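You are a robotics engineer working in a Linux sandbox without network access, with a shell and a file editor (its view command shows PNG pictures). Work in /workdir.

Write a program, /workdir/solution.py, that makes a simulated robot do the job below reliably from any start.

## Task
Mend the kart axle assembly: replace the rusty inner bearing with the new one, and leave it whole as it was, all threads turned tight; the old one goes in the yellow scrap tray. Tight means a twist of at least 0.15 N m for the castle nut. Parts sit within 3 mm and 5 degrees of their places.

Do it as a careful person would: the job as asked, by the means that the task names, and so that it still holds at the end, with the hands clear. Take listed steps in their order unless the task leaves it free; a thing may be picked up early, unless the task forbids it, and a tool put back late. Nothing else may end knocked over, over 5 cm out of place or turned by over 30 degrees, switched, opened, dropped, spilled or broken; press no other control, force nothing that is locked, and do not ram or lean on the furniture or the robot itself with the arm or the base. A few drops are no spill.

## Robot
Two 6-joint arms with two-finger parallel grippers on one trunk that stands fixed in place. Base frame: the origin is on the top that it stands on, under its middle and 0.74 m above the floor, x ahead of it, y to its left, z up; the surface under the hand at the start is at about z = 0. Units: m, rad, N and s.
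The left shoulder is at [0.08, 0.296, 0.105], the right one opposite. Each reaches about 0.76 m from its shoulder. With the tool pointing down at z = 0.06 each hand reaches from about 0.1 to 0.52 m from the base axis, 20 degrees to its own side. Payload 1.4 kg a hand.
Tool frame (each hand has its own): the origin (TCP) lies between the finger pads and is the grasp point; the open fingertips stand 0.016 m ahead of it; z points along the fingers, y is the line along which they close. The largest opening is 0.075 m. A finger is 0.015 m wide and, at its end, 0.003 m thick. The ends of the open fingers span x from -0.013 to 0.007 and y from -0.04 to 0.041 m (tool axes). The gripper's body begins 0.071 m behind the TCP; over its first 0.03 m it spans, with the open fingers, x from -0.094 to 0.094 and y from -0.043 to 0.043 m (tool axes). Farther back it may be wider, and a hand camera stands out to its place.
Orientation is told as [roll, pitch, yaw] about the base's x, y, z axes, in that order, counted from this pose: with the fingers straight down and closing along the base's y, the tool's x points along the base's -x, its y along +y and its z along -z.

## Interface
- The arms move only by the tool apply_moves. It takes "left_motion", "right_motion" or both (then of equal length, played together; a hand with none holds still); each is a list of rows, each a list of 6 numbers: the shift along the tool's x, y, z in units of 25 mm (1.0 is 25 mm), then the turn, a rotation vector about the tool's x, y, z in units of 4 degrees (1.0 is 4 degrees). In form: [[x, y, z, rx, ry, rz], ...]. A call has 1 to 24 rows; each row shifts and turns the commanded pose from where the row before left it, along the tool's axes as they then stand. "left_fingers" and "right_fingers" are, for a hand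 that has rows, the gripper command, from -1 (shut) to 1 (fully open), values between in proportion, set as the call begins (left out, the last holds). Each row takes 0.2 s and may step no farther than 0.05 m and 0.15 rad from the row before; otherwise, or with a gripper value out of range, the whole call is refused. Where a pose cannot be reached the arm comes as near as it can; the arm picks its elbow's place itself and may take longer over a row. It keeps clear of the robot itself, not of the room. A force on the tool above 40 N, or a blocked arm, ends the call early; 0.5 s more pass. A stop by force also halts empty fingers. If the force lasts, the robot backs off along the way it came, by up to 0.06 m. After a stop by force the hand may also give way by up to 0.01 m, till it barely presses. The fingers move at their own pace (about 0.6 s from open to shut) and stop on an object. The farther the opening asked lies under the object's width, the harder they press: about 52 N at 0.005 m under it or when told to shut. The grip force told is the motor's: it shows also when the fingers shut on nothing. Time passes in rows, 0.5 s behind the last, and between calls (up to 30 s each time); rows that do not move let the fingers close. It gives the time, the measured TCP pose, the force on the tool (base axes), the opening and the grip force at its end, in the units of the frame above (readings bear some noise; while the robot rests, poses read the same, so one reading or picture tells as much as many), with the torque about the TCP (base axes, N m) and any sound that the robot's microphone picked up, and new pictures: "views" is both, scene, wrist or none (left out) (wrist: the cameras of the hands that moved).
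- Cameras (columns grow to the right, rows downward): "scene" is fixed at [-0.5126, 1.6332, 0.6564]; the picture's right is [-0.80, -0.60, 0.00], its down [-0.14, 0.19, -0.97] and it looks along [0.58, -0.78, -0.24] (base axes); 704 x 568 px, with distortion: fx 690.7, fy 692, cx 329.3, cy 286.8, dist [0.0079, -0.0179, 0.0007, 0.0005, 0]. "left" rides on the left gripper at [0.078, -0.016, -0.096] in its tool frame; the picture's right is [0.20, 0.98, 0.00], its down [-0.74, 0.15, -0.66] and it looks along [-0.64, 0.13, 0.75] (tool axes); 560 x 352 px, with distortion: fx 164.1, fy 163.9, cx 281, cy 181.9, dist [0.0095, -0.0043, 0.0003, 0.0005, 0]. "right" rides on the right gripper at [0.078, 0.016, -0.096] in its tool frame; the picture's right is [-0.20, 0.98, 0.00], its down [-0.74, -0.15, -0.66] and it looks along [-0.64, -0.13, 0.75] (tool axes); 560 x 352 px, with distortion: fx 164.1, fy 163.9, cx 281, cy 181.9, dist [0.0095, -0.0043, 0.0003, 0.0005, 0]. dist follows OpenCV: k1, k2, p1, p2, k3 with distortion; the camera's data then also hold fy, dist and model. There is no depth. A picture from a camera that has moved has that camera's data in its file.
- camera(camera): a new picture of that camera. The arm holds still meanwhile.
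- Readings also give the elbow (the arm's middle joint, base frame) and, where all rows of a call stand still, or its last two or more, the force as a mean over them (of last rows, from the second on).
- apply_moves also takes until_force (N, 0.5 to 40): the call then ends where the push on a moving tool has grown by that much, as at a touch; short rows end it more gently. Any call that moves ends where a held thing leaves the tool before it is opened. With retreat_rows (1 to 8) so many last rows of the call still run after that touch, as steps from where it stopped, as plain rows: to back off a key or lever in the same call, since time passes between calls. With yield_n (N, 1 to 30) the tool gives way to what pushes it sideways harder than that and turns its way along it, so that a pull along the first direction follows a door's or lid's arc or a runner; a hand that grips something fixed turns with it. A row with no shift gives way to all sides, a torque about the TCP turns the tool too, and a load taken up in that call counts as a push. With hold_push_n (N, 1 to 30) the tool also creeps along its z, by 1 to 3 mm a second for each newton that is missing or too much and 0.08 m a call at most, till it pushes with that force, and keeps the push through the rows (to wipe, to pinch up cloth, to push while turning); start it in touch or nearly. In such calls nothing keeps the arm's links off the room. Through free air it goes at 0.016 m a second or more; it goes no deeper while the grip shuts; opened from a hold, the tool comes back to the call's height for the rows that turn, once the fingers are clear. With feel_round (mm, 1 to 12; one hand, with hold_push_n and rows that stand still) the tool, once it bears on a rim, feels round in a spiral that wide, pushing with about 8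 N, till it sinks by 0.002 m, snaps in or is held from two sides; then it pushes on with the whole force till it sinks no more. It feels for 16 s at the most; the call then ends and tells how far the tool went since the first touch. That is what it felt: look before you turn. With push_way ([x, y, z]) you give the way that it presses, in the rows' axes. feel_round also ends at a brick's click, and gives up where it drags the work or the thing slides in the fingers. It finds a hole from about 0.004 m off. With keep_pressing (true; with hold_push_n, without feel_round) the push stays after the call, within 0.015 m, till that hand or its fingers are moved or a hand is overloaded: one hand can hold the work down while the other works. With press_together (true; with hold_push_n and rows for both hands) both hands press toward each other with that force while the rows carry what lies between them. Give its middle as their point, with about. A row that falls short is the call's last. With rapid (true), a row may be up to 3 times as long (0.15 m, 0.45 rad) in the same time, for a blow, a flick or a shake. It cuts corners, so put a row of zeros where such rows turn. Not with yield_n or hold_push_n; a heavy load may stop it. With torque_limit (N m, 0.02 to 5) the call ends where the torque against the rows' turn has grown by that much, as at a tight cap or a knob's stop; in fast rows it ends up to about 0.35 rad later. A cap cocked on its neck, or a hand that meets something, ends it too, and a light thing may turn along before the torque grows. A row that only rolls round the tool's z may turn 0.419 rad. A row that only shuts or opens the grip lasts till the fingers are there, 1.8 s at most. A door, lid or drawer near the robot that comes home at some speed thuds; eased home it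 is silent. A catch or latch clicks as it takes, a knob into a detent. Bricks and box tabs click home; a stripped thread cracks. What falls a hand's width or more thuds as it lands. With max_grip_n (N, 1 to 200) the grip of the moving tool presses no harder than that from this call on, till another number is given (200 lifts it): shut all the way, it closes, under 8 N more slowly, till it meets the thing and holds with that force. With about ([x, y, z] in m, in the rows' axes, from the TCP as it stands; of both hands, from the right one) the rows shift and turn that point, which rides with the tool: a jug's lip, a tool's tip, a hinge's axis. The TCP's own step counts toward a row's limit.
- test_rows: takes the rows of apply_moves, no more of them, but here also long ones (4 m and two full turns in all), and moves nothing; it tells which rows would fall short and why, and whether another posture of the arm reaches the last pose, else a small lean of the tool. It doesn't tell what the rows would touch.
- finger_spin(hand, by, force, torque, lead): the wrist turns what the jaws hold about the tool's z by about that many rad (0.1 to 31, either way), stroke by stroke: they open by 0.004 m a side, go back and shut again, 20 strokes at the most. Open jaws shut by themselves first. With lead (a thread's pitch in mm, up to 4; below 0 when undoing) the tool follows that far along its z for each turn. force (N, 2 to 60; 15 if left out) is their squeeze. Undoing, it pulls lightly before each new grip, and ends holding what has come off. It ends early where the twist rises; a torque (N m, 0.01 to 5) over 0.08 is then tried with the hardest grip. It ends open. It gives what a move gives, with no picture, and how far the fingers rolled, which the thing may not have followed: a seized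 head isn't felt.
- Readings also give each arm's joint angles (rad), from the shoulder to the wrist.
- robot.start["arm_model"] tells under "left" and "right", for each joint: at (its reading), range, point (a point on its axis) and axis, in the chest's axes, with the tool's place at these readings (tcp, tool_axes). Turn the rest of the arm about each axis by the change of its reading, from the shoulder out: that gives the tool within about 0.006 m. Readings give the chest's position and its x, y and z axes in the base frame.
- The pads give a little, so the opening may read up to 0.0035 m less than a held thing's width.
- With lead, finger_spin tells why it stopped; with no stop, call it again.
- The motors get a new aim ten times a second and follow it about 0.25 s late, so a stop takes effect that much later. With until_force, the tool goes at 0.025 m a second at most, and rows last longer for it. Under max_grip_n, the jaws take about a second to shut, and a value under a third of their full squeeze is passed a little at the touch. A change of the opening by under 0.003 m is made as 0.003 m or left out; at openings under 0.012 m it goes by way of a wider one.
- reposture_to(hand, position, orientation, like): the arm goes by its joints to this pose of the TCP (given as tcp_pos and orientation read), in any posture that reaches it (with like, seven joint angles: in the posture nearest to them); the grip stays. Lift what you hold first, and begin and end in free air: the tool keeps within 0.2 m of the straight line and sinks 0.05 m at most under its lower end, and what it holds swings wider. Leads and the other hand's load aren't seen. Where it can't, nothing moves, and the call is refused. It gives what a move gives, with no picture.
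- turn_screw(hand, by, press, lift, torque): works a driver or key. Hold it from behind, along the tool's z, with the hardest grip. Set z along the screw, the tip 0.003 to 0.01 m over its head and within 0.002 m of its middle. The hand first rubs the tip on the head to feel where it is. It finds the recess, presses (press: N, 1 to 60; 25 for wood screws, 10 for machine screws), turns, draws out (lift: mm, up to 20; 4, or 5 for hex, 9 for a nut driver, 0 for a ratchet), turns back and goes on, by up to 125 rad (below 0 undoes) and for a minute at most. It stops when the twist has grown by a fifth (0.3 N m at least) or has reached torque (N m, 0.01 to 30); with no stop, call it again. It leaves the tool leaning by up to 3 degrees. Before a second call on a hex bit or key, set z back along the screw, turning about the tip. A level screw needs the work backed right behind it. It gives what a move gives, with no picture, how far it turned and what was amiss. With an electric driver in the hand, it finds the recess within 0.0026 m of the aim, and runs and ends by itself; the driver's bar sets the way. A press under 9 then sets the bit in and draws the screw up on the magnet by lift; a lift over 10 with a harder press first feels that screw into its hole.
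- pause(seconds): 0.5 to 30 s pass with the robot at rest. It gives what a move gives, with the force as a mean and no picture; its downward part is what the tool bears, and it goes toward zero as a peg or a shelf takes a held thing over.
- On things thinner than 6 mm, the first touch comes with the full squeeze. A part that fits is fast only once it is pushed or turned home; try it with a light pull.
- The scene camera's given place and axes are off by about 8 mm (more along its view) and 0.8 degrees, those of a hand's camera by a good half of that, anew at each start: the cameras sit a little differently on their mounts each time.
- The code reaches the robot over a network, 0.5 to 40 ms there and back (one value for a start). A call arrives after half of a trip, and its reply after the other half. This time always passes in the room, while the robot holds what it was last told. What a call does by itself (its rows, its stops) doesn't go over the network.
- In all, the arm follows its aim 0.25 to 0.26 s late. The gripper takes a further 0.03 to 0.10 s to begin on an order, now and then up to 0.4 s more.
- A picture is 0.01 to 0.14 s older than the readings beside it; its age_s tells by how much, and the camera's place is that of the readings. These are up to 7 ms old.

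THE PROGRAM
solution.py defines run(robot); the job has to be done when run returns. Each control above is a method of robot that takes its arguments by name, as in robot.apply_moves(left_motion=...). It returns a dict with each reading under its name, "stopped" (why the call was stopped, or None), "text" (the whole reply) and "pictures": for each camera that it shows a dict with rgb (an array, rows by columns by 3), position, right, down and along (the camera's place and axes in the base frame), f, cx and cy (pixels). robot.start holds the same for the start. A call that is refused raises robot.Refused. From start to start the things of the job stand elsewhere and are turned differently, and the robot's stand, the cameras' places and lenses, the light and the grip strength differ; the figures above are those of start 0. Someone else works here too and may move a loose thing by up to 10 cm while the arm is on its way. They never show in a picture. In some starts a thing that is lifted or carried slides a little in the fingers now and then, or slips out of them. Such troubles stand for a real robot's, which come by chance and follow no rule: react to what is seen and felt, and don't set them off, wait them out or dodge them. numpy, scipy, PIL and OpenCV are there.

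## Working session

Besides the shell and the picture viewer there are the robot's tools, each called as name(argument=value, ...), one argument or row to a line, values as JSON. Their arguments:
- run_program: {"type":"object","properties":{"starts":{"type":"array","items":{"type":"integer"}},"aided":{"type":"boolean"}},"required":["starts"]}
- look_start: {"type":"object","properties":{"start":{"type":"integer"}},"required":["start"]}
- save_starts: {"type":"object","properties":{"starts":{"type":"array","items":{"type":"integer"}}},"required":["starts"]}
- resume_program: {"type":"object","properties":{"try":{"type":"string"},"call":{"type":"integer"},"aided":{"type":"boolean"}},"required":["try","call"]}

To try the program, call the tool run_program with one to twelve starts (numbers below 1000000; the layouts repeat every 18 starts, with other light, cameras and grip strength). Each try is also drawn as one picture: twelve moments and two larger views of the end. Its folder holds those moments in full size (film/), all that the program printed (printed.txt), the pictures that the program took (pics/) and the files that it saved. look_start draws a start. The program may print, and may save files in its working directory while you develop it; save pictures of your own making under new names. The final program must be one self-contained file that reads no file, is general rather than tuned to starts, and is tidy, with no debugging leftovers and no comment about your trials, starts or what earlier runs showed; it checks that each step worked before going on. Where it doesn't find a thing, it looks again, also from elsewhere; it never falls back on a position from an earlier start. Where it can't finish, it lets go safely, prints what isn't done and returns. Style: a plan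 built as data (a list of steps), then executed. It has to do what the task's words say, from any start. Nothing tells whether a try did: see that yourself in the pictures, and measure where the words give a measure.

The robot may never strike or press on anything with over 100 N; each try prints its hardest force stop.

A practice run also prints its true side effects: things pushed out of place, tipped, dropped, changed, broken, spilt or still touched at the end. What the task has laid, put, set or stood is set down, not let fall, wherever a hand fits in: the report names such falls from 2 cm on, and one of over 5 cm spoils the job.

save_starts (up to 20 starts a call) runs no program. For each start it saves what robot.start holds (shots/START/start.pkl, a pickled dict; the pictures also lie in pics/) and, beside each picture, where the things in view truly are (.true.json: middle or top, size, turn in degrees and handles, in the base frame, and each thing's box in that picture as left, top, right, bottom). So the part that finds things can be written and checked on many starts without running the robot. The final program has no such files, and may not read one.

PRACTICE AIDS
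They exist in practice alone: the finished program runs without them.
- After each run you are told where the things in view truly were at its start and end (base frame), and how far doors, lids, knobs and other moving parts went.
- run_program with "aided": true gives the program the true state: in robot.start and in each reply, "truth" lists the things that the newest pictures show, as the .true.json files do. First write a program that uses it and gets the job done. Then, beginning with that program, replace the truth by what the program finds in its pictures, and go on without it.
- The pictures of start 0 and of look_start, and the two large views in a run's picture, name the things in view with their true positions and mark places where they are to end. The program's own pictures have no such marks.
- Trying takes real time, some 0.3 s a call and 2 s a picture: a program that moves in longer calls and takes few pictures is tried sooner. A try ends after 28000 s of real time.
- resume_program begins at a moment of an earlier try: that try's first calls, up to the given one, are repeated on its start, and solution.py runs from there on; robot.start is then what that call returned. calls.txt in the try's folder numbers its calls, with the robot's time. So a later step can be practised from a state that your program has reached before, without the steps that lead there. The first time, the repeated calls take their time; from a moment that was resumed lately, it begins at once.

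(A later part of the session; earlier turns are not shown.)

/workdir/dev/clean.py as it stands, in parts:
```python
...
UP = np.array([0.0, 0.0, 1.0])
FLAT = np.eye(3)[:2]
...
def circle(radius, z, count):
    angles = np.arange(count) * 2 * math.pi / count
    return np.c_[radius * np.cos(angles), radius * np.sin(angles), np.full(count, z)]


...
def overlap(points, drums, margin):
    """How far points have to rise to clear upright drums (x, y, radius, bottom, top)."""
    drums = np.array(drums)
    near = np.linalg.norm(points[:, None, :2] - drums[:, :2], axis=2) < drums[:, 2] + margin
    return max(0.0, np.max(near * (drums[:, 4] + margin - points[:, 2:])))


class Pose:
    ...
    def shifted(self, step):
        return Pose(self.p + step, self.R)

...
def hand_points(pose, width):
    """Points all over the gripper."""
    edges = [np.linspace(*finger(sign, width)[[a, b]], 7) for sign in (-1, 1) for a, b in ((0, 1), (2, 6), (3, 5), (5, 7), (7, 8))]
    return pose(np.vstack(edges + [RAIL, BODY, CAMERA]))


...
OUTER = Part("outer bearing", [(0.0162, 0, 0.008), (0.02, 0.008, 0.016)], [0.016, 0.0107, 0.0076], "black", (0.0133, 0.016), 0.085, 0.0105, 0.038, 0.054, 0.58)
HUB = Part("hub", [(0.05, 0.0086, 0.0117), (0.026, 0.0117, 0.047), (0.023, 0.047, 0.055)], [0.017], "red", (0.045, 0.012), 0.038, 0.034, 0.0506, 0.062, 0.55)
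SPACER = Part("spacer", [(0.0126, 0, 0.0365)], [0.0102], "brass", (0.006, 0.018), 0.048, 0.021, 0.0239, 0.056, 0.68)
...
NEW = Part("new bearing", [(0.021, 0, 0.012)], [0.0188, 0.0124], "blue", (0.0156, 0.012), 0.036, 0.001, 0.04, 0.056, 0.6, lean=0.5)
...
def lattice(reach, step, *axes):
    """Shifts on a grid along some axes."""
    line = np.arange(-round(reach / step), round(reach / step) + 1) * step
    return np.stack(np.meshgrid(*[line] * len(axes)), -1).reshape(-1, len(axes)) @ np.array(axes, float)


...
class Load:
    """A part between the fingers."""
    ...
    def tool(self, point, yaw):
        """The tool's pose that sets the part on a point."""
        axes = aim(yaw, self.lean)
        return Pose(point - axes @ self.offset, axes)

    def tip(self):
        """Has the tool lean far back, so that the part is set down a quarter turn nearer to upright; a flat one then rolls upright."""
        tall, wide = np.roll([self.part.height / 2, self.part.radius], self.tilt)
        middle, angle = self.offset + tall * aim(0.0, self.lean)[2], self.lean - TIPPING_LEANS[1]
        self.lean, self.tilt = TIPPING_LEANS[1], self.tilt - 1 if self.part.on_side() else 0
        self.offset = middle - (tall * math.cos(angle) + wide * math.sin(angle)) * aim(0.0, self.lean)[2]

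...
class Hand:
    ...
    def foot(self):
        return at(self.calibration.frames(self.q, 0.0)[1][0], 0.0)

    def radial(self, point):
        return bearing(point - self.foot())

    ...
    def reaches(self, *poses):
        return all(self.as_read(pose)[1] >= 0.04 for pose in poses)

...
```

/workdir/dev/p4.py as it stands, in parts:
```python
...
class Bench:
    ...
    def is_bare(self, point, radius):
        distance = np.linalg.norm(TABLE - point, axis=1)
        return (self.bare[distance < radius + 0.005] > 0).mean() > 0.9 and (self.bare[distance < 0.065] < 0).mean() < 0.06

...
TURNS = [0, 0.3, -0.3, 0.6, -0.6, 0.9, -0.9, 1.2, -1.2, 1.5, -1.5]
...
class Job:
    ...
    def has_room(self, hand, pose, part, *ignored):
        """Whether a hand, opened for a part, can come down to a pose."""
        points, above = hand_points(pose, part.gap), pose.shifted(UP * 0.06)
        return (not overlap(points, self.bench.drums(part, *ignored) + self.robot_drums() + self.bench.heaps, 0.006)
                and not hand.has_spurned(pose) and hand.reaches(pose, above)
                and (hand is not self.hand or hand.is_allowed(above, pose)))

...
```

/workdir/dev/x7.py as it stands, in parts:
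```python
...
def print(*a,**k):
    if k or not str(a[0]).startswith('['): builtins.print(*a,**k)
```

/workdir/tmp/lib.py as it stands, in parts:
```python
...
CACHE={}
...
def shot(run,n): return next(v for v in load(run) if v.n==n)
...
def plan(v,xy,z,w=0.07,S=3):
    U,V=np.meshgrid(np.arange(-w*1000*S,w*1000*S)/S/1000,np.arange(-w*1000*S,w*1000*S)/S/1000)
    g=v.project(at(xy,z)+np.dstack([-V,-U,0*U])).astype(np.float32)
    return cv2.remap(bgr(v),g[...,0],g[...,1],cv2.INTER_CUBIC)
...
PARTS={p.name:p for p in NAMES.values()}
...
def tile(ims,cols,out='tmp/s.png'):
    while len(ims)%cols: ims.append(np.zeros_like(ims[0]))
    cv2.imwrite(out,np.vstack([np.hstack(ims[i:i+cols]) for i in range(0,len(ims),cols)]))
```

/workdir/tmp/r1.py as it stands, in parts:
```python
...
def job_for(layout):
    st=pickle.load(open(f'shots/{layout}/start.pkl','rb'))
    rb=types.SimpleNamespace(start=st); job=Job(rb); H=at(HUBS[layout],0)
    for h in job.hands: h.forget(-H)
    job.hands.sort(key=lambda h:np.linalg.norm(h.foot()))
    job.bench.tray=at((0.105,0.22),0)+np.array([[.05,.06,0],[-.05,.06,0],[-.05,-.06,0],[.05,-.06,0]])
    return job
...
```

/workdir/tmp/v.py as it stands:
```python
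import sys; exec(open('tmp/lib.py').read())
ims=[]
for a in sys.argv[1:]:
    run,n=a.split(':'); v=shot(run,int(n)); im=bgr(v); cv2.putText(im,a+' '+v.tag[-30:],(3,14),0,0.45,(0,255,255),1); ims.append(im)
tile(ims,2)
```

```bash
cd /workdir && cat > tmp/seg.py <<'E'
import sys,re
run,a,b=sys.argv[1],int(sys.argv[2]),int(sys.argv[3]); full=len(sys.argv)>4; n=0
for l in open(f'runs/{run}/trace.txt'):
    if l[0]!='#': n=int(l.split()[0])
    if a<=n<=b and 'is_allowed' not in l and (full or l[0]=='#'): print((f'{n} ' if l[0]=='#' else '')+re.sub(r' +',' ',l.rstrip())[:170])
E
python3 tmp/seg.py 040_start129 285 312 f; echo; python3 tmp/seg.py 040_start129 730 790 | head -50
```

```text
285 r picture
285 # * DROP rusty bearing [ 21. 43.8 141.2]
286 r 440.6 at [ 19.6 39.7 159.7] [66.9 26.9] lag [0.3 0.6 0.3] [-0. -0.2 0. ] F [-1.0, -2.3, -2.3] Tz -0.01 w 0.0 rows 1
287 r 441.8 at [ 19.9 41.1 160. ] [66.9 27.3] lag [0.5 1.3 0.4] [ 0.4 -0.1 -0.1] F [-1.7, -2.3, -1.5] Tz -0.04 w 56.4 rows 1
287 # !!!! scrap rusty bearing Lost('the rusty bearing is lost or out of reach')
287 # > recover the rusty bearing is lost or out of reach
287 # >> locate rusty bearing
288 r 443.5 at [ 0.2 0.2 176.4] [67. 17.4] lag [ 0.6 2. -0.8] [0.3 0.1 0. ] F [-0.1, -1.6, -1.9] Tz 0.07 w 56.4 rows 5
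289 r picture
289 # stand share 0.88
289 # * on0.38
290 r 445.3 at [ 14.4 29. 165.4] [66.4 9.7] lag [1.1 3. 4.9] [ 1.2 -0.1 -0.1] F [0.0, -1.8, -0.5] Tz 0.01 w 75.0 rows 5
291 r picture
291 # find rusty bearing view 291 hint [21.7 44.3 7.3] -> [-64.6 63.2 5.3] 0.81
291 # = choose_grip rusty bearing [109.3 222.4 4. ] rl tray -> (right,1.1414,0.5)
291 # > pick_up rusty bearing r
291 # >> lift rusty bearing r
291 # = choose_grip rusty bearing [-64.6 63.2 7.3] r -> None
291 # = lift rusty bearing r -> False
291 # >> lift rusty bearing rl
291 # = choose_grip rusty bearing [-64.6 63.2 7.3] rl -> (right,1.1576,-0.3)
292 r 449.3 at [-58.8 71.8 72.2] [ 66.4 -15.7] lag [3. 3.5 7.1] [ 1.4 -0.6 0.2] F [0.6, 0.3, 1.4] Tz -0.01 w 56.1 rows 11
293 r picture
293 # find rusty bearing view 293 hint [-64.6 63.2 7.3] -> [-63.9 62.4 6.2] 0.82
293 # >>> close_on rusty bearing [-63.9 62.4 7.3] 1.1576 -0.3
294 r 450.7 at [-59.2 70.4 43.7] [ 66.5 -15.8] lag [2.4 2.7 6.2] [ 1.2 -0.6 0.1] F [0.8, 0.8, 1.6] Tz 0.02 w 56.1 rows 3
295 r 451.4 at [-60.8 69.3 38. ] [ 66.1 -17. ] lag [2.5 3.7 5.2] [ 1.2 -0.4 -0.1] F [-0.8, -4.5, -0.5] Tz -0.03 w 56.1 rows 1
296 r 452.2 at [-61.3 69.1 37.8] [ 66.1 -17. ] lag [2.6 4.7 5.3] [ 1.5 -0.3 -0.3] F [0.2, 0.7, 2.1] Tz 0.02 w 56.1 rows 1
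297 r 452.9 at [-61.6 67.5 36.6] [ 66.5 -17.3] lag [2.5 4.3 4.2] [ 1.3 -0.5 -0.1] F [-0.5, -2.1, 0.1] Tz 0.03 w 56.1 rows 1
298 r 453.7 at [-62.1 67.3 36.9] [ 66.4 -17.4] lag [2.2 3.8 3.6] [ 1.1 -0.4 -0.1] F [0.3, -2.1, 0.1] Tz 0.01 w 56.1 rows 1
299 r 454.5 at [-62.4 67.4 36.9] [ 66.4 -17.4] lag [1.7 3.5 2.9] [ 0.9 -0.3 -0.1] F [-0.4, -0.9, 0.0] Tz -0.01 w 56.1 rows 1
300 r 455.2 at [-62.1 67.1 37.2] [ 66.4 -17.4] lag [0.7 3. 2.7] [ 0.8 -0.2 0.1] F [0.0, -2.6, -1.3] Tz 0.01 w 56.1 rows 1
301 r 456.2 at [-61.6 69.1 34.3] [ 66.3 -17.2] lag [1.5 4.9 6.3] [ 1. -0.4 -0.1] F [0.2, 3.2, 1.6] Tz -0.03 w 56.1 rows 2
302 r 457.2 at [-61.6 67.6 27.8] [ 66.2 -17.2] lag [1.2 4.1 5.7] [ 1.1 -0.2 -0.1] F [-0.2, 4.1, 3.0] Tz 0.04 w 56.1 rows 2
303 r 458.1 at [-61.7 67.7 27.5] [ 66.2 -17.2] lag [ 1.2 4. 11.4] [ 1.1 -0.2 -0.1] F [-0.7, 1.5, 4.5] Tz 0.02 w 56.1 rows 2
304 r 458.9 at [-61.7 66.4 29. ] [ 66.3 -17.5] lag [0.9 2.7 1.4] [ 0.7 -0.2 -0. ] F [-1.4, -2.5, -0.8] Tz -0.07 w 56.1 rows 1
304 # = lower P[-61.5 67.8 13.7][ 66.3 -17.2] -> 0.0138
304 # !! close_on rusty bearing [-63.9 62.4 7.3] 1.1576 -0.3 Mishap('the fingers met something beside the rusty bearing')
304 # !! lift rusty bearing rl Mishap('the fingers met something beside the rusty bearing')
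304 # !! pick_up rusty bearing r Mishap('the fingers met something beside the rusty bearing')
304 # !!!! scrap rusty bearing Mishap('the fingers met something beside the rusty bearing')
304 # > recover the fingers met something beside the rusty bearing
305 r 460.1 at [-61.9 64.5 65.7] [ 66.4 -18.7] lag [ 0.8 2.2 -3.3] [-0.2 -0.1 0.1] F [-0.3, -2.0, -1.6] Tz -0.03 w 56.1 rows 3
305 # = choose_grip rusty bearing [109.3 222.4 4. ] rl tray -> (right,1.1414,0.5)
305 # > pick_up rusty bearing r
305 # >> lift rusty bearing r
305 # = choose_grip rusty bearing [-63.9 62.4 7.3] r -> None
305 # = lift rusty bearing r -> False
305 # >> lift rusty bearing rl
305 # = choose_grip rusty bearing [-63.9 62.4 7.3] rl -> (right,0.8548,-0.3)
306 r 462.5 at [-60.3 70.1 68.1] [ 49.3 -17.3] lag [-0.2 3.3 -0.3] [-0.2 -0.2 0.3] F [0.1, 3.7, -0.7] Tz 0.04 w 56.1 rows 5
307 r picture
307 # find rusty bearing view 307 hint [-63.9 62.4 7.3] -> [-64.1 63.2 6.5] 0.82
307 # >>> close_on rusty bearing [-64.1 63.2 7.3] 0.8548 -0.3
308 r 463.9 at [-60. 71.7 47.2] [ 49.2 -16.1] lag [0.4 4.2 6.4] [ 1. -0.5 0.2] F [-1.2, 0.5, 1.8] Tz 0.03 w 56.1 rows 3
309 r 464.6 at [-60.3 68.2 39.5] [ 48.9 -17.1] lag [0.3 3.9 6.2] [ 0.9 -0.4 0.2] F [-1.5, -0.3, 0.7] Tz -0.04 w 56.1 rows 1
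310 r 465.4 at [-59.9 67.8 37.6] [ 48.9 -17.1] lag [0.6 4.1 5.8] [ 1.1 -0.4 0.2] F [-0.1, 2.7, 1.3] Tz -0.03 w 56.1 rows 1
311 r 466.4 at [-59.6 68.4 31.9] [ 48.9 -17. ] lag [0.6 4.6 6.1] [ 1.2 -0.5 0.2] F [-0.4, -1.2, 1.8] Tz -0.03 w 56.1 rows 2
312 r 467.3 at [-59.9 68.4 27.8] [ 48.9 -17. ] lag [1.1 5.1 8. ] [ 1.2 -0.5 0.1] F [0.9, 1.6, 3.6] Tz 0.07 w 56.1 rows 2

730 # * DROP outer bearing [ 9. 37.1 148.5]
732 # !!!! mount outer bearing Lost('the outer bearing is lost or out of reach')
732 # > recover the outer bearing is lost or out of reach
732 # >> locate outer bearing
734 # stand share 0.89
734 # * on0.70
736 # find outer bearing view 736 hint [ 9.3 36.5 7.3] -> [25.9 93. 0. ] 0.73
736 # > pick_up outer bearing rl
736 # >> lift outer bearing rl
736 # = choose_grip outer bearing [25.9 93. 0. ] rl -> (left,-1.0827,0.3)
736 # >>> rest
739 # = choose_grip outer bearing [25.9 93. 0. ] rl -> (left,-1.0827,0.3)
741 # find outer bearing view 741 hint [25.9 93. 0. ] -> [25.9 93.8 0. ] 0.7
741 # >>> close_on outer bearing [25.9 93.8 0. ] -1.0827 0.3
750 # = lower P[25.1 95.4 27.7][-62. 17.2] -> -0.0004
756 # !! close_on outer bearing [25.9 93.8 0. ] -1.0827 0.3 Lost('the outer bearing is lost or out of reach')
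756 # !! lift outer bearing rl Lost('the outer bearing is lost or out of reach')
756 # !! pick_up outer bearing rl Lost('the outer bearing is lost or out of reach')
756 # !!!! mount outer bearing Lost('the outer bearing is lost or out of reach')
756 # > recover the outer bearing is lost or out of reach
757 # >> locate outer bearing
759 # find outer bearing view 759 hint [25.9 93.8 0. ] -> [26.6 92.4 0. ] 0.63
759 # > pick_up outer bearing rl
759 # >> lift outer bearing rl
759 # = choose_grip outer bearing [26.6 92.4 0. ] rl -> (left,-1.3818,0.6)
761 # find outer bearing view 761 hint [26.6 92.4 0. ] -> [28.3 91.9 0. ] 0.51
761 # >>> close_on outer bearing [28.3 91.9 0. ] -1.3818 0.6
776 # = lower P[27.3 97.2 9.9][-79.2 34.4] -> 0.0087
782 # = lift outer bearing rl -> True
782 # > park
782 # !! free_spot Mishap('there is no free place for the outer bearing')
782 # !! park Mishap('there is no free place for the outer bearing')
782 # !!!! mount outer bearing Mishap('there is no free place for the outer bearing')
782 # > recover there is no free place for the outer bearing
783 # > park
783 # !! free_spot Mishap('there is no free place for the outer bearing')
783 # !! park Mishap('there is no free place for the outer bearing')
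783 # !!!! mount outer bearing Mishap('there is no free place for the outer bearing')
783 # > recover there is no free place for the outer bearing
784 # > park
784 # !! free_spot Mishap('there is no free place for the outer bearing')
784 # !! park Mishap('there is no free place for the outer bearing')
784 # !!!! mount outer bearing Mishap('there is no free place for the outer bearing')
784 # > recover there is no free place for the outer bearing
785 # > park
785 # !! free_spot Mishap('there is no free place for the outer bearing')
785 # !! park Mishap('there is no free place for the outer bearing')
785 # !!!! mount outer bearing Mishap('there is no free place for the outer bearing')
785 # > park
785 # !! free_spot Mishap('there is no free place for the outer bearing')
```

```bash
cd /workdir && python3 tmp/seg.py 040_start125 706 770 | head -60; echo;  python3 tmp/seg.py 040_start127 506 560 | head -70
```

```text
706 # * DROP outer bearing [ -3.6 -58.8 129. ]
708 # !!!! mount outer bearing Lost('the outer bearing is lost or out of reach')
708 # > recover the outer bearing is lost or out of reach
708 # >> locate outer bearing
710 # find outer bearing view 710 hint [ -3.8 -58.9 7.3] -> [-45.9 -65.5 6.1] 0.73
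710 # > pick_up outer bearing lr
710 # >> lift outer bearing lr
710 # = choose_grip outer bearing [-45.9 -65.5 7.3] lr -> (left,0.5308,0.5)
712 # find outer bearing view 712 hint [-45.9 -65.5 7.3] -> [-45.9 -67.5 5.8] 0.9
712 # >>> close_on outer bearing [-45.9 -67.5 7.3] 0.5308 0.5
716 # = lower P[-49.6 -69.6 35. ][30.4 28.6] -> -0.0011
718 # !! close_on outer bearing [-45.9 -67.5 7.3] 0.5308 0.5 Lost('the outer bearing is lost or out of reach')
718 # !! lift outer bearing lr Lost('the outer bearing is lost or out of reach')
718 # !! pick_up outer bearing lr Lost('the outer bearing is lost or out of reach')
718 # !!!! mount outer bearing Lost('the outer bearing is lost or out of reach')
718 # > recover the outer bearing is lost or out of reach
719 # >> locate outer bearing
721 # find outer bearing view 721 hint [-45.9 -67.5 7.3] -> [-36.5 -78.6 4.3] 0.56
721 # > pick_up outer bearing lr
721 # >> lift outer bearing lr
721 # = choose_grip outer bearing [-36.5 -78.6 0. ] lr -> None
721 # = lift outer bearing lr -> False
721 # >> lift outer bearing lr
721 # = choose_grip outer bearing [-36.5 -78.6 0. ] lr -> None
721 # = lift outer bearing lr -> False
721 # >> lift collar lr
721 # = choose_grip collar [-100.7 -60.7 0. ] lr -> (left,-1.1032,0.3092)
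723 # find collar view 723 hint [-100.7 -60.7 0. ] -> [-99.4 -60. 0. ] 0.87
723 # >>> close_on collar [-100.7 -60.7 0. ] -1.1032 0.3092
731 # = lower P[-101.6 -59. 10.2][-63.2 17.7] -> 0.0079
737 # = lift collar lr -> True
737 # >> park
737 # = free_spot -> ([100. 60. 0.],-0.4294)
737 # >>> set_down [100. 60. 0.] -0.4294
746 # = lower P[98.9 60.5 8.1][-24.6 17.9] -> 0.0098
749 # find collar view 749 hint [99.8 60.3 0. ] -> [100. 60.3 0. ] 0.85
749 # >> lift outer bearing lr
749 # = choose_grip outer bearing [-36.5 -78.6 0. ] lr -> None
749 # = lift outer bearing lr -> False
749 # >> lift outer bearing lr
749 # = choose_grip outer bearing [-36.5 -78.6 0. ] lr -> None
749 # = lift outer bearing lr -> False
749 # >> lift dust cap lr
749 # = choose_grip dust cap [-121. 0.2 0. ] lr -> (left,-1.0689,0.2981)
751 # find dust cap view 751 hint [-121. 0.2 0. ] -> [-120.2 0.6 0. ] 0.7
751 # >>> close_on dust cap [-121. 0.2 0. ] -1.0689 0.2981
760 # = lower P[-121.9 1.8 35.2][-61.2 17.1] -> -0.0016
766 # = lift dust cap lr -> True
766 # >> park
766 # = free_spot -> ([-60. 120. 0.],-0.4891)
766 # >>> set_down [-60. 120. 0.] -0.4891

506 # * DROP spacer [ 23.5 11.6 146.7]
508 # !!!! mount spacer Lost('the spacer is lost or out of reach')
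508 # > recover the spacer is lost or out of reach
509 # >> locate spacer
511 # stand share 0.92
511 # * on0.32
513 # find spacer view 513 hint [23.7 11.4 7.3] -> None
515 # find spacer view 515 hint [23.7 11.4 7.3] -> [ 34. -14. 7.3] 0.6side90
515 # > pick_up spacer rl
515 # >> lift spacer rl
515 # = choose_grip spacer [ 34. -14. 7.3] rl -> None
515 # = lift spacer rl -> False
515 # >> lift spacer rl
515 # = choose_grip spacer [ 34. -14. 7.3] rl -> (right,2.2855,0.75)
517 # find spacer view 517 hint [ 34. -14. 7.3] -> [ 33.3 -10.8 7.3] 0.8side78
517 # >>> close_on spacer [ 33.3 -10.8 7.3] 2.2855 0.75
533 # = lower P[ 37.8 -16. 30. ][131. 43.] -> -0.0012
539 # = lift spacer rl -> True
539 # >> park
539 # = choose_grip spacer [120. -80. 0.] rl -> (left,-1.7802,0.6)
539 # = free_spot -> ([120. -80. 0.],1.0652)
539 # >>> set_down [120. -80. 0.] 1.0652
540 # !! set_down [120. -80. 0.] 1.0652 Mishap('the arm was stopped on its way')
540 # !! park Mishap('the arm was stopped on its way')
540 # !! pick_up spacer rl Mishap('the arm was stopped on its way')
540 # !!!! mount spacer Mishap('the arm was stopped on its way')
540 # > recover the arm was stopped on its way
540 # > park
540 # = free_spot -> ([120. 40. 0.],1.6303)
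540 # >> set_down [120. 40. 0.] 1.6303
552 # = lower P[120.4 32.9 10.3][93.4 43.1] -> 0.0081
554 # > pick_up spacer rl
554 # >> lift spacer rl
554 # = choose_grip spacer [110.6 40.2 0. ] rl -> (right,1.6303,0.6)
556 # find spacer view 556 hint [110.6 40.2 0. ] -> [109.3 37.2 0. ] 0.86side42
556 # = choose_grip spacer [109.3 37.2 0. ] rl -> None
556 # = lift spacer rl -> False
556 # >> lift spacer rl
556 # = choose_grip spacer [109.3 37.2 0. ] rl -> (left,0.733,-0.3)
556 # >>> rest
559 # >>> calibrate
```

```bash
cd /workdir && python3 tmp/seg.py 040_start127 539 541 f; python3 tmp/seg.py 040_start127 560 660 | grep -v "stand share" | head -60; python3 tmp/seg.py 040_start125 712 718 f;  python3 tmp/v.py 040_start129:293 040_start125:712 040_start125:721 040_start124:541 040_start124:545 040_start127:517
```

```text
539 r 688.5 at [ 35.9 -17.1 47.2] [131. 43.2] lag [-1.2 0.2 -5. ] [-0.3 0.2 0.2] F [-0.2, 0.0, -3.5] Tz 0.01 w 42.6 rows 3
539 # = lift spacer rl -> True
539 # >> park
539 # = choose_grip spacer [120. -80. 0.] rl -> (left,-1.7802,0.6)
539 # = free_spot -> ([120. -80. 0.],1.0652)
539 # >>> set_down [120. -80. 0.] 1.0652
540 r 690.8 at [ 46.9 -10.5 151.8] [131.1 42.6] lag [-69.9 81.7 81.1] [-4.7 -3.5 70.6] F [-3.6, -0.2, -4.6] Tz 0.04 w 42.6 rows 17 right hand out of reach, approached as 
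540 # !! set_down [120. -80. 0.] 1.0652 Mishap('the arm was stopped on its way')
540 # !! park Mishap('the arm was stopped on its way')
540 # !! pick_up spacer rl Mishap('the arm was stopped on its way')
540 # !!!! mount spacer Mishap('the arm was stopped on its way')
540 # > recover the arm was stopped on its way
540 # > park
540 # = free_spot -> ([120. 40. 0.],1.6303)
540 # >> set_down [120. 40. 0.] 1.6303
541 r 694.6 at [111.3 26.1 65.5] [93.1 43.5] lag [-10. -5.3 10.2] [ 0.4 0. -0.1] F [0.8, 0.6, 2.4] Tz -0.01 w 42.6 rows 11
567 # seat share 0.92
580 # = calibrate -> list7
580 # = choose_grip spacer [109.3 37.2 0. ] rl -> (left,0.733,-0.3)
582 # find spacer view 582 hint [109.3 37.2 0. ] -> [107.2 33.5 0. ] 0.7side42
582 # >>> close_on spacer [107.2 33.5 0. ] 0.733 -0.3
597 # = lower P[111.6 37.4 20. ][ 42. -17.2] -> -0.0
603 # = lift spacer rl -> True
603 # >> park
603 # = choose_grip spacer [ -80. -100. 0.] rl -> None
603 # = choose_grip spacer [-140. 100. 0.] rl -> None
603 # = choose_grip spacer [-140. 120. 0.] rl -> None
603 # = choose_grip spacer [-160. 100. 0.] rl -> None
603 # = choose_grip spacer [-140. 100. 0.] rl -> None
603 # = choose_grip spacer [-140. 100. 0.] rl -> None
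603 # = choose_grip spacer [-140. 140. 0.] rl -> None
603 # = choose_grip spacer [-160. 120. 0.] rl -> None
603 # = choose_grip spacer [-140. 120. 0.] rl -> None
603 # = choose_grip spacer [-140. 120. 0.] rl -> None
603 # = choose_grip spacer [-160. 100. 0.] rl -> None
603 # = choose_grip spacer [-160. 100. 0.] rl -> None
603 # = choose_grip spacer [-160. 140. 0.] rl -> None
603 # = choose_grip spacer [-140. 160. 0.] rl -> (left,-2.4086,0.6)
603 # = choose_grip spacer [-140. 100. 0.] rl -> None
603 # = choose_grip spacer [-140. 140. 0.] rl -> None
603 # = choose_grip spacer [-160. 120. 0.] rl -> None
603 # = choose_grip spacer [-160. 120. 0.] rl -> None
603 # = choose_grip spacer [-160. 160. 0.] rl -> (left,-2.4086,0.6)
603 # = choose_grip spacer [-160. 100. 0.] rl -> None
603 # = choose_grip spacer [-160. 100. 0.] rl -> None
603 # = choose_grip spacer [-160. 140. 0.] rl -> None
603 # = choose_grip spacer [-160. 140. 0.] rl -> None
603 # = choose_grip spacer [-140. 160. 0.] rl -> (left,-2.4086,0.6)
603 # = choose_grip spacer [-160. 120. 0.] rl -> None
603 # = choose_grip spacer [-160. 120. 0.] rl -> None
603 # = choose_grip spacer [-160. 160. 0.] rl -> (left,-2.4086,0.6)
603 # = choose_grip spacer [-160. 160. 0.] rl -> (left,-2.4086,0.6)
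603 # = choose_grip spacer [-160. 100. 0.] rl -> None
603 # = choose_grip spacer [-160. 140. 0.] rl -> None
603 # = choose_grip spacer [-140. 160. 0.] rl -> (left,-2.4086,0.6)
603 # = choose_grip spacer [-160. 160. 0.] rl -> (left,-2.4086,0.6)
603 # = choose_grip spacer [-160. 140. 0.] rl -> None
603 # = choose_grip spacer [-140. 160. 0.] rl -> (left,-2.4086,0.6)
603 # = choose_grip spacer [-160. 160. 0.] rl -> (left,-2.4086,0.6)
603 # = choose_grip spacer [ 0. 300. 0.] rl -> (right,0.733,0.6)
603 # = free_spot -> ([ 0. 300. 0.],0.5765)
603 # >>> set_down [ 0. 300. 0.] 0.5765
612 # = lower P[ 5.3 303.5 10.4][ 33. -17.1] -> 0.0115
614 # >> lift spacer rl
614 # = choose_grip spacer [ 0.8 300.9 0. ] rl -> (right,0.5765,0.6)
614 # >>> rest
617 # = choose_grip spacer [ 0.8 300.9 0. ] rl -> (left,0.5765,0.6)
617 # >>> rest
620 # = choose_grip spacer [ 0.8 300.9 0. ] rl -> (right,0.5765,0.6)
620 # >>> rest
623 # = choose_grip spacer [ 0.8 300.9 0. ] rl -> (left,0.5765,0.6)
623 # >>> rest
626 # = choose_grip spacer [ 0.8 300.9 0. ] rl -> (right,0.5765,0.6)
626 # >>> rest
629 # = choose_grip spacer [ 0.8 300.9 0. ] rl -> (left,0.5765,0.6)
629 # >>> rest
712 l picture
712 # find outer bearing view 712 hint [-45.9 -65.5 7.3] -> [-45.9 -67.5 5.8] 0.9
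712 # >>> close_on outer bearing [-45.9 -67.5 7.3] 0.5308 0.5
713 l 910.8 at [-48.6 -70.4 54.6] [30.9 28.3] lag [ 1.2 -0.8 9.4] [-1.2 -0.3 0.5] F [0.1, -2.5, 0.3] Tz 0.01 w 53.9 rows 3
714 l 911.5 at [-49.8 -69.6 45.3] [30.5 28.6] lag [ 0.6 -0.5 7.1] [-0.9 -0.3 0.5] F [-0.4, 2.4, 0.0] Tz 0.02 w 53.9 rows 1
715 l 912.5 at [-49. -70.2 40.7] [30.6 28.7] lag [ 1.3 -1.1 8.8] [-1.1 -0.4 0.6] F [-0.4, -0.3, 2.2] Tz -0.01 w 53.9 rows 2
716 l 913.4 at [-49.4 -70. 33.8] [30.6 28.7] lag [ 1.3 -1.2 7.8] [-1.1 -0.3 0.6] F [-0.5, 1.2, 1.5] Tz -0.01 w 53.9 rows 2
716 # = lower P[-49.6 -69.6 35. ][30.4 28.6] -> -0.0011
717 l 914.6 at [-48.3 -71.3 36.9] [30.3 28.9] lag [ 2.4 -2.6 11.1] [-1.6 -0.9 0.3] F [-1.7, 3.4, 2.3] Tz 0.02 w 11.0 rows 1
718 l 915.5 at [-49. -70.3 34.5] [30.2 28.9] lag [ 1.6 -1.5 8.6] [-1.4 -0.8 0.2] F [0.0, 1.0, 2.2] Tz -0.04 w 53.9 rows 1
718 # !! close_on outer bearing [-45.9 -67.5 7.3] 0.5308 0.5 Lost('the outer bearing is lost or out of reach')
718 # !! lift outer bearing lr Lost('the outer bearing is lost or out of reach')
718 # !! pick_up outer bearing lr Lost('the outer bearing is lost or out of reach')
718 # !!!! mount outer bearing Lost('the outer bearing is lost or out of reach')
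718 # > recover the outer bearing is lost or out of reachTraceback (most recent call last):
  File "/workdir/tmp/v.py", line 4, in <module>
    run,n=a.split(':'); v=shot(run,int(n)); im=bgr(v); cv2.putText(im,a+' '+v.tag[-30:],(3,14),0,0.45,(0,255,255),1); ims.append(im)
                          ~~~~^^^^^^^^^^^^
  File "<string>", line 16, in shot
StopIteration
```

```bash
cd /workdir && python3 tmp/seg.py 040_start124 539 600 | grep -v "stand share" | head -30; grep -n "^540 " runs/040_start127/trace.txt | cut -c100-600; python3 tmp/v.py 040_start129:293 040_start125:712 040_start125:721 040_start124:539 040_start124:543 040_start127:517
```

```text
539 # * DROP hub [ 0.1 43.5 150.4]
541 # !!!! mount hub Lost('the hub is lost or out of reach')
541 # > recover the hub is lost or out of reach
541 # >> locate hub
543 # * on0.34
545 # find hub view 545 hint [ 0. 43.5 7.3] -> None
547 # find hub view 547 hint [ 0. 43.5 7.3] -> None
549 # find hub view 549 hint [ 0. 43.5 7.3] -> None
551 # find hub view 551 hint [ 0. 43.5 7.3] -> None
553 # find hub view 553 hint [ 0. 43.5 7.3] -> None
555 # find hub view 555 hint [ 0. 43.5 7.3] -> None
557 # find hub view 557 hint [ 0. 43.5 7.3] -> None
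559 # find hub view 559 hint [ 0. 43.5 7.3] -> None
559 # >>> rest
564 # find hub view 564 hint [ 0. 43.5 7.3] -> None
566 # find hub view 566 hint [ 0. 43.5 7.3] -> None
568 # find hub view 568 hint [ 0. 43.5 7.3] -> None
570 # find hub view 570 hint [ 0. 43.5 7.3] -> None
572 # find hub view 572 hint [ 0. 43.5 7.3] -> None
574 # find hub view 574 hint [ 0. 43.5 7.3] -> None
576 # find hub view 576 hint [ 0. 43.5 7.3] -> None
578 # find hub view 578 hint [ 0. 43.5 7.3] -> None
578 # >>> rest
589 # = lower P[-1.2 -1.4 89.2][49.4 17.2] -> -0.001
596 # !! locate hub Lost('the hub is lost or out of reach')
596 # !! recover the hub is lost or out of reach Lost('the hub is lost or out of reach')
596 # > recover the hub is lost or out of reach
597 # >> locate hub
599 # * on0.28
.6, -0.2, -4.6] Tz 0.04 w 42.6 rows 17 right hand out of reach, approached as far as the arm can: row 4 (row 4: joint 4 at its end (1 is at the shoulder); short by 0.005 m and 0.0 rad)
```

View /workdir/tmp/s.png

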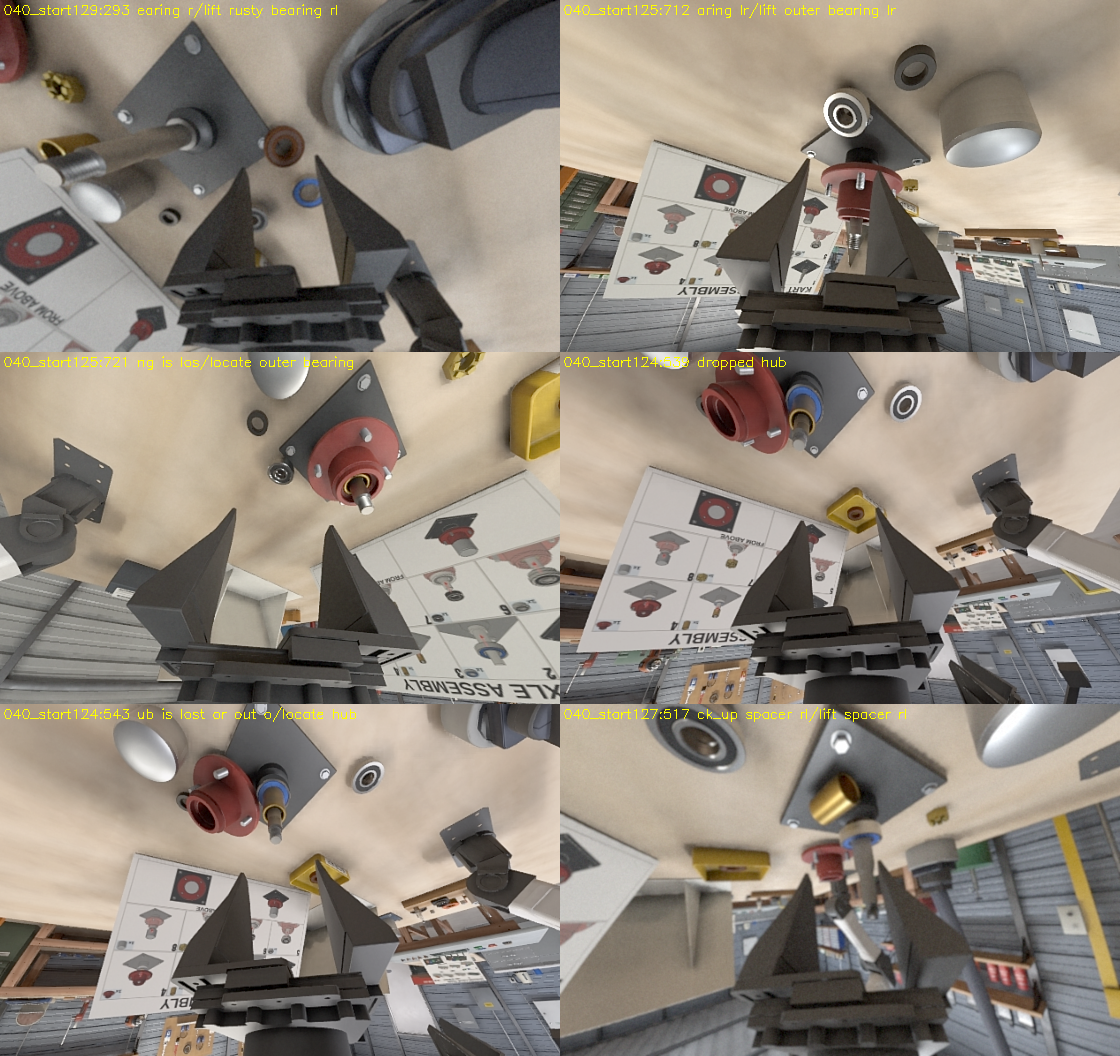

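```bash
cd /workdir && cat > tmp/r3.py <<'E'
exec(open('tmp/r1.py').read().split('LEANS=')[0])
import glob
def spots(job,hand,part):
    job.hand=hand; hand.is_allowed=lambda *a:True
    load=Load(part,np.array([-0.008,0,0.014]),0.0,0.6,2); load.tip(); hand.load=load
    drums=job.bench.drums(); cnt=dict(ring=0,reach=0,clear=0,room=0,bare=0); good=[]
    for spot in lattice(0.3,0.02,*FLAT):
        if not(spot[0]<0.125 and 0.2<np.linalg.norm(spot-hand.foot())<0.48 and 0.1<hand.radial(spot)*hand.inward<1.5): continue
        cnt['ring']+=1
        ts=[t for t in TURNS if hand.reaches(load.tool(spot,hand.radial(spot)+t),load.tool(spot,hand.radial(spot)+t).shifted(UP*0.06))]
        if not ts: continue
        cnt['reach']+=1
        if overlap(spot+circle(part.radius,0,20),drums,0.02): continue
        cnt['clear']+=1
        if not any(not overlap(hand_points(load.tool(spot,hand.radial(spot)+t),part.gap),drums,0.012) and job.has_room(hand,load.tool(spot,hand.radial(spot)+t),part) for t in ts): continue
        cnt['room']+=1
        if job.bench.is_bare(spot,part.radius): cnt['bare']+=1; good.append(tuple(int(x) for x in np.round(spot[:2]*1000)))
    return cnt,good[:4]
for r in sorted(glob.glob('runs/040*'))+sorted(glob.glob('runs/039*')):
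    run=r[5:]; job=job_for(int(run.split('start')[1])%18); vs=load(run); v=vs[-1]
    job.bench.bare=pickle.load(open(r+'/shots.pkl','rb'))['bare']; job.bench.mounted=[NEW,SPACER,HUB]
    v=[w for w in vs if 'hub' in w.tag][-1]
    job.bench.lying={PARTS[k]:p for k,p in v.lying.items() if k in ('dust cap','castle nut','collar')}
    for h in job.hands: print(run,h.side,*spots(job,h,OUTER),flush=True)
    CACHE.clear()
E
time python3 tmp/r3.py
```

```text
040_start124 right {'ring': 218, 'reach': 144, 'clear': 39, 'room': 26, 'bare': 26} [(120, -140), (120, -20), (120, 0), (120, 20)]
040_start124 left {'ring': 198, 'reach': 125, 'clear': 57, 'room': 31, 'bare': 31} [(-120, 120), (-100, 120), (-80, 120), (-120, 140)]
040_start125 left {'ring': 296, 'reach': 177, 'clear': 47, 'room': 17, 'bare': 17} [(-220, -140), (-200, -140), (-180, -140), (-160, -140)]
040_start125 right {'ring': 277, 'reach': 158, 'clear': 135, 'room': 124, 'bare': 117} [(-60, -300), (-40, -300), (-20, -300), (0, -300)]
040_start126 right {'ring': 262, 'reach': 173, 'clear': 48, 'room': 25, 'bare': 25} [(100, -140), (120, -140), (100, -120), (120, -120)]
040_start126 left {'ring': 232, 'reach': 142, 'clear': 82, 'room': 51, 'bare': 51} [(-140, 100), (-140, 120), (-140, 140), (-20, 140)]
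040_start127 right {'ring': 263, 'reach': 170, 'clear': 52, 'room': 30, 'bare': 29} [(0, -200), (20, -200), (40, -200), (60, -200)]
040_start127 left {'ring': 251, 'reach': 158, 'clear': 80, 'room': 52, 'bare': 51} [(-160, 100), (-140, 100), (-120, 100), (-100, 100)]
040_start128 left {'ring': 298, 'reach': 180, 'clear': 63, 'room': 13, 'bare': 12} [(-220, -100), (-200, -100), (-140, 80), (-140, 100)]
040_start128 right {'ring': 298, 'reach': 180, 'clear': 128, 'room': 110, 'bare': 104} [(-40, -300), (-20, -300), (0, -300), (20, -300)]
040_start129 right {'ring': 173, 'reach': 117, 'clear': 16, 'room': 10, 'bare': 9} [(100, -200), (120, -200), (100, -180), (120, -180)]
040_start129 left {'ring': 169, 'reach': 113, 'clear': 23, 'room': 2, 'bare': 1} [(0, 180)]
039_start112 right {'ring': 298, 'reach': 180, 'clear': 76, 'room': 53, 'bare': 47} [(-40, -200), (-20, -200), (-60, -180), (-40, -180)]
039_start112 left {'ring': 283, 'reach': 166, 'clear': 110, 'room': 78, 'bare': 78} [(-180, 80), (-160, 80), (-140, 80), (-120, 80)]
039_start120 left {'ring': 222, 'reach': 150, 'clear': 15, 'room': 0, 'bare': 0} []
039_start120 right {'ring': 222, 'reach': 150, 'clear': 90, 'room': 79, 'bare': 79} [(60, -300), (80, -300), (100, -300), (120, -300)]
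real	6m26.455s
user	6m25.801s
sys	0m0.744s
```

```bash
cd /workdir && cat > tmp/r4.py <<'E'
exec(open('tmp/lib.py').read())
ims=[]
for run,n in (('040_start129',289),('040_start129',291),('040_start127',511)):
    v=shot(run,n); im=plan(v,(0,0),0.0135,0.08,3)
    for x in range(-60,61,10):
        for y in range(-60,61,10): cv2.circle(im,((80-y)*3,(80-x)*3),1,(0,255,0),-1)
    ims.append(im)
tile(ims,3)
E
python3 tmp/r4.py
```

```text
(no output)
```

View /workdir/tmp/s.png

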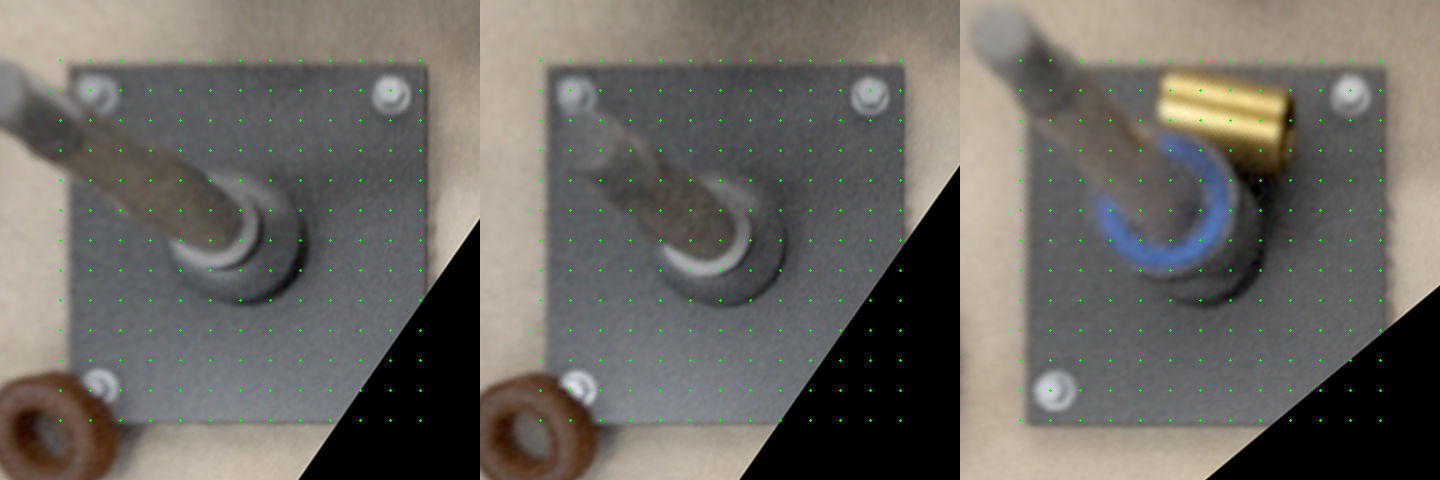

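```bash
cd /workdir && for r in 040_start12{4,5,6,7,8,9}; do grep -h -E ">>> close_on .* 7\.3\]|= lower" runs/$r/trace.txt | grep -A1 close_on | grep -v '^--' | sed -E 's/ +/ /g; s/# (>>> close_on|= lower P.*->)//' | paste - - | sed "s/^/$r/"; done; python3 tmp/seg.py 040_start125 556 640 | grep -v "stand share" | head -24
```

```text
040_start124 rusty bearing [36.9 60.9 7.3] 0.0073 0.0	 0.0092
040_start125 new bearing [ 34.4 -56.6 7.3] 1.1471 0.5	 0.0079
040_start125 outer bearing [-45.9 -67.5 7.3] 0.5308 0.5	 -0.0011
040_start126 rusty bearing [18.8 38.6 7.3] -1.3381 0.75	 0.0095
040_start126 new bearing [-42.1 -59. 7.3] 1.2797 0.5	 0.0021
040_start127 rusty bearing [77.4 -9.1 7.3] -0.1992 -0.3	 0.0078
040_start127 new bearing [-49.7 0. 7.3] 0.7499 0.6	 0.0217
040_start127 new bearing [-48.7 0.3 7.3] 0.4458 0.5	 0.0085
040_start127 spacer [ 33.3 -10.8 7.3] 2.2855 0.75	 -0.0012
040_start128 rusty bearing [29.3 52.3 7.3] -1.2465 0.6	 0.0157
040_start128 rusty bearing [29.1 51.8 7.3] -1.5496 0.5	 0.0199
040_start128 rusty bearing [29.1 52. 7.3] -1.8512 0.5	 0.0082
040_start129 rusty bearing [-63.9 62.4 7.3] 1.1576 -0.3	 0.0138
040_start129 rusty bearing [-64.1 63.2 7.3] 0.8548 -0.3	 0.0138
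040_start129 rusty bearing [-65.2 62.6 7.3] 0.5559 -0.3	 0.0135
040_start129 rusty bearing [-65.8 62.3 7.3] 0.2594 -0.3	 0.0132
040_start129 rusty bearing [-65.5 63.2 7.3] 0.2613 -0.6	 0.0182
040_start129 rusty bearing [-64.2 61.5 7.3] -2.5941 0.3	 0.0095
040_start129 new bearing [-16.6 46.1 7.3] -1.2549 0.5	 0.0096
040_start129 spacer [ 49.6 -16. 7.3] 2.1702 0.6	 -0.0016
040_start129 hub [ 57.9 -70.1 7.3] 0.7842 0.3	 -0.0011
556 # * DROP hub [-44.5 -88.3 88.6]
558 # !!!! mount hub Lost('the hub is lost or out of reach')
558 # > recover the hub is lost or out of reach
558 # >> locate hub
560 # find hub view 560 hint [-44. -88.2 0. ] -> [-56.7 -97.2 0. ] 0.73
560 # > pick_up hub lr
560 # >> lift hub lr
560 # = choose_grip hub [-56.7 -97.2 0. ] lr -> (left,-1.0432,0.3)
562 # find hub view 562 hint [-56.7 -97.2 0. ] -> [-58. -97.3 0. ] 0.65
562 # >>> close_on hub [-58. -97.3 0. ] -1.0432 0.3
570 # = lower P[-58.9 -95.7 51.2][-59.8 17.2] -> -0.0012
576 # = lift hub lr -> True
602 # = lower P[-1.8 1.6 81.9][-42. 16.9] -> 0.0143
606 # = feel_round [ 0. 0. 46.3] -0.7333 -> False
607 # !!!! mount hub Mishap('the hub does not go on')
607 # > recover the hub does not go on
608 # > park
608 # = free_spot -> ([-100. -160. 0.],-1.2166)
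608 # >> set_down [-100. -160. 0.] -1.2166
619 # = lower P[-100.8 -157.8 39.9][-69.7 16.9] -> 0.0078
622 # find hub view 622 hint [-100.1 -159.6 0. ] -> [-100.6 -158.9 0. ] 0.8
622 # > pick_up hub lr
622 # >> lift hub lr
622 # = choose_grip hub [-100.1 -159.6 0. ] lr -> (left,-1.2166,0.2956)
```

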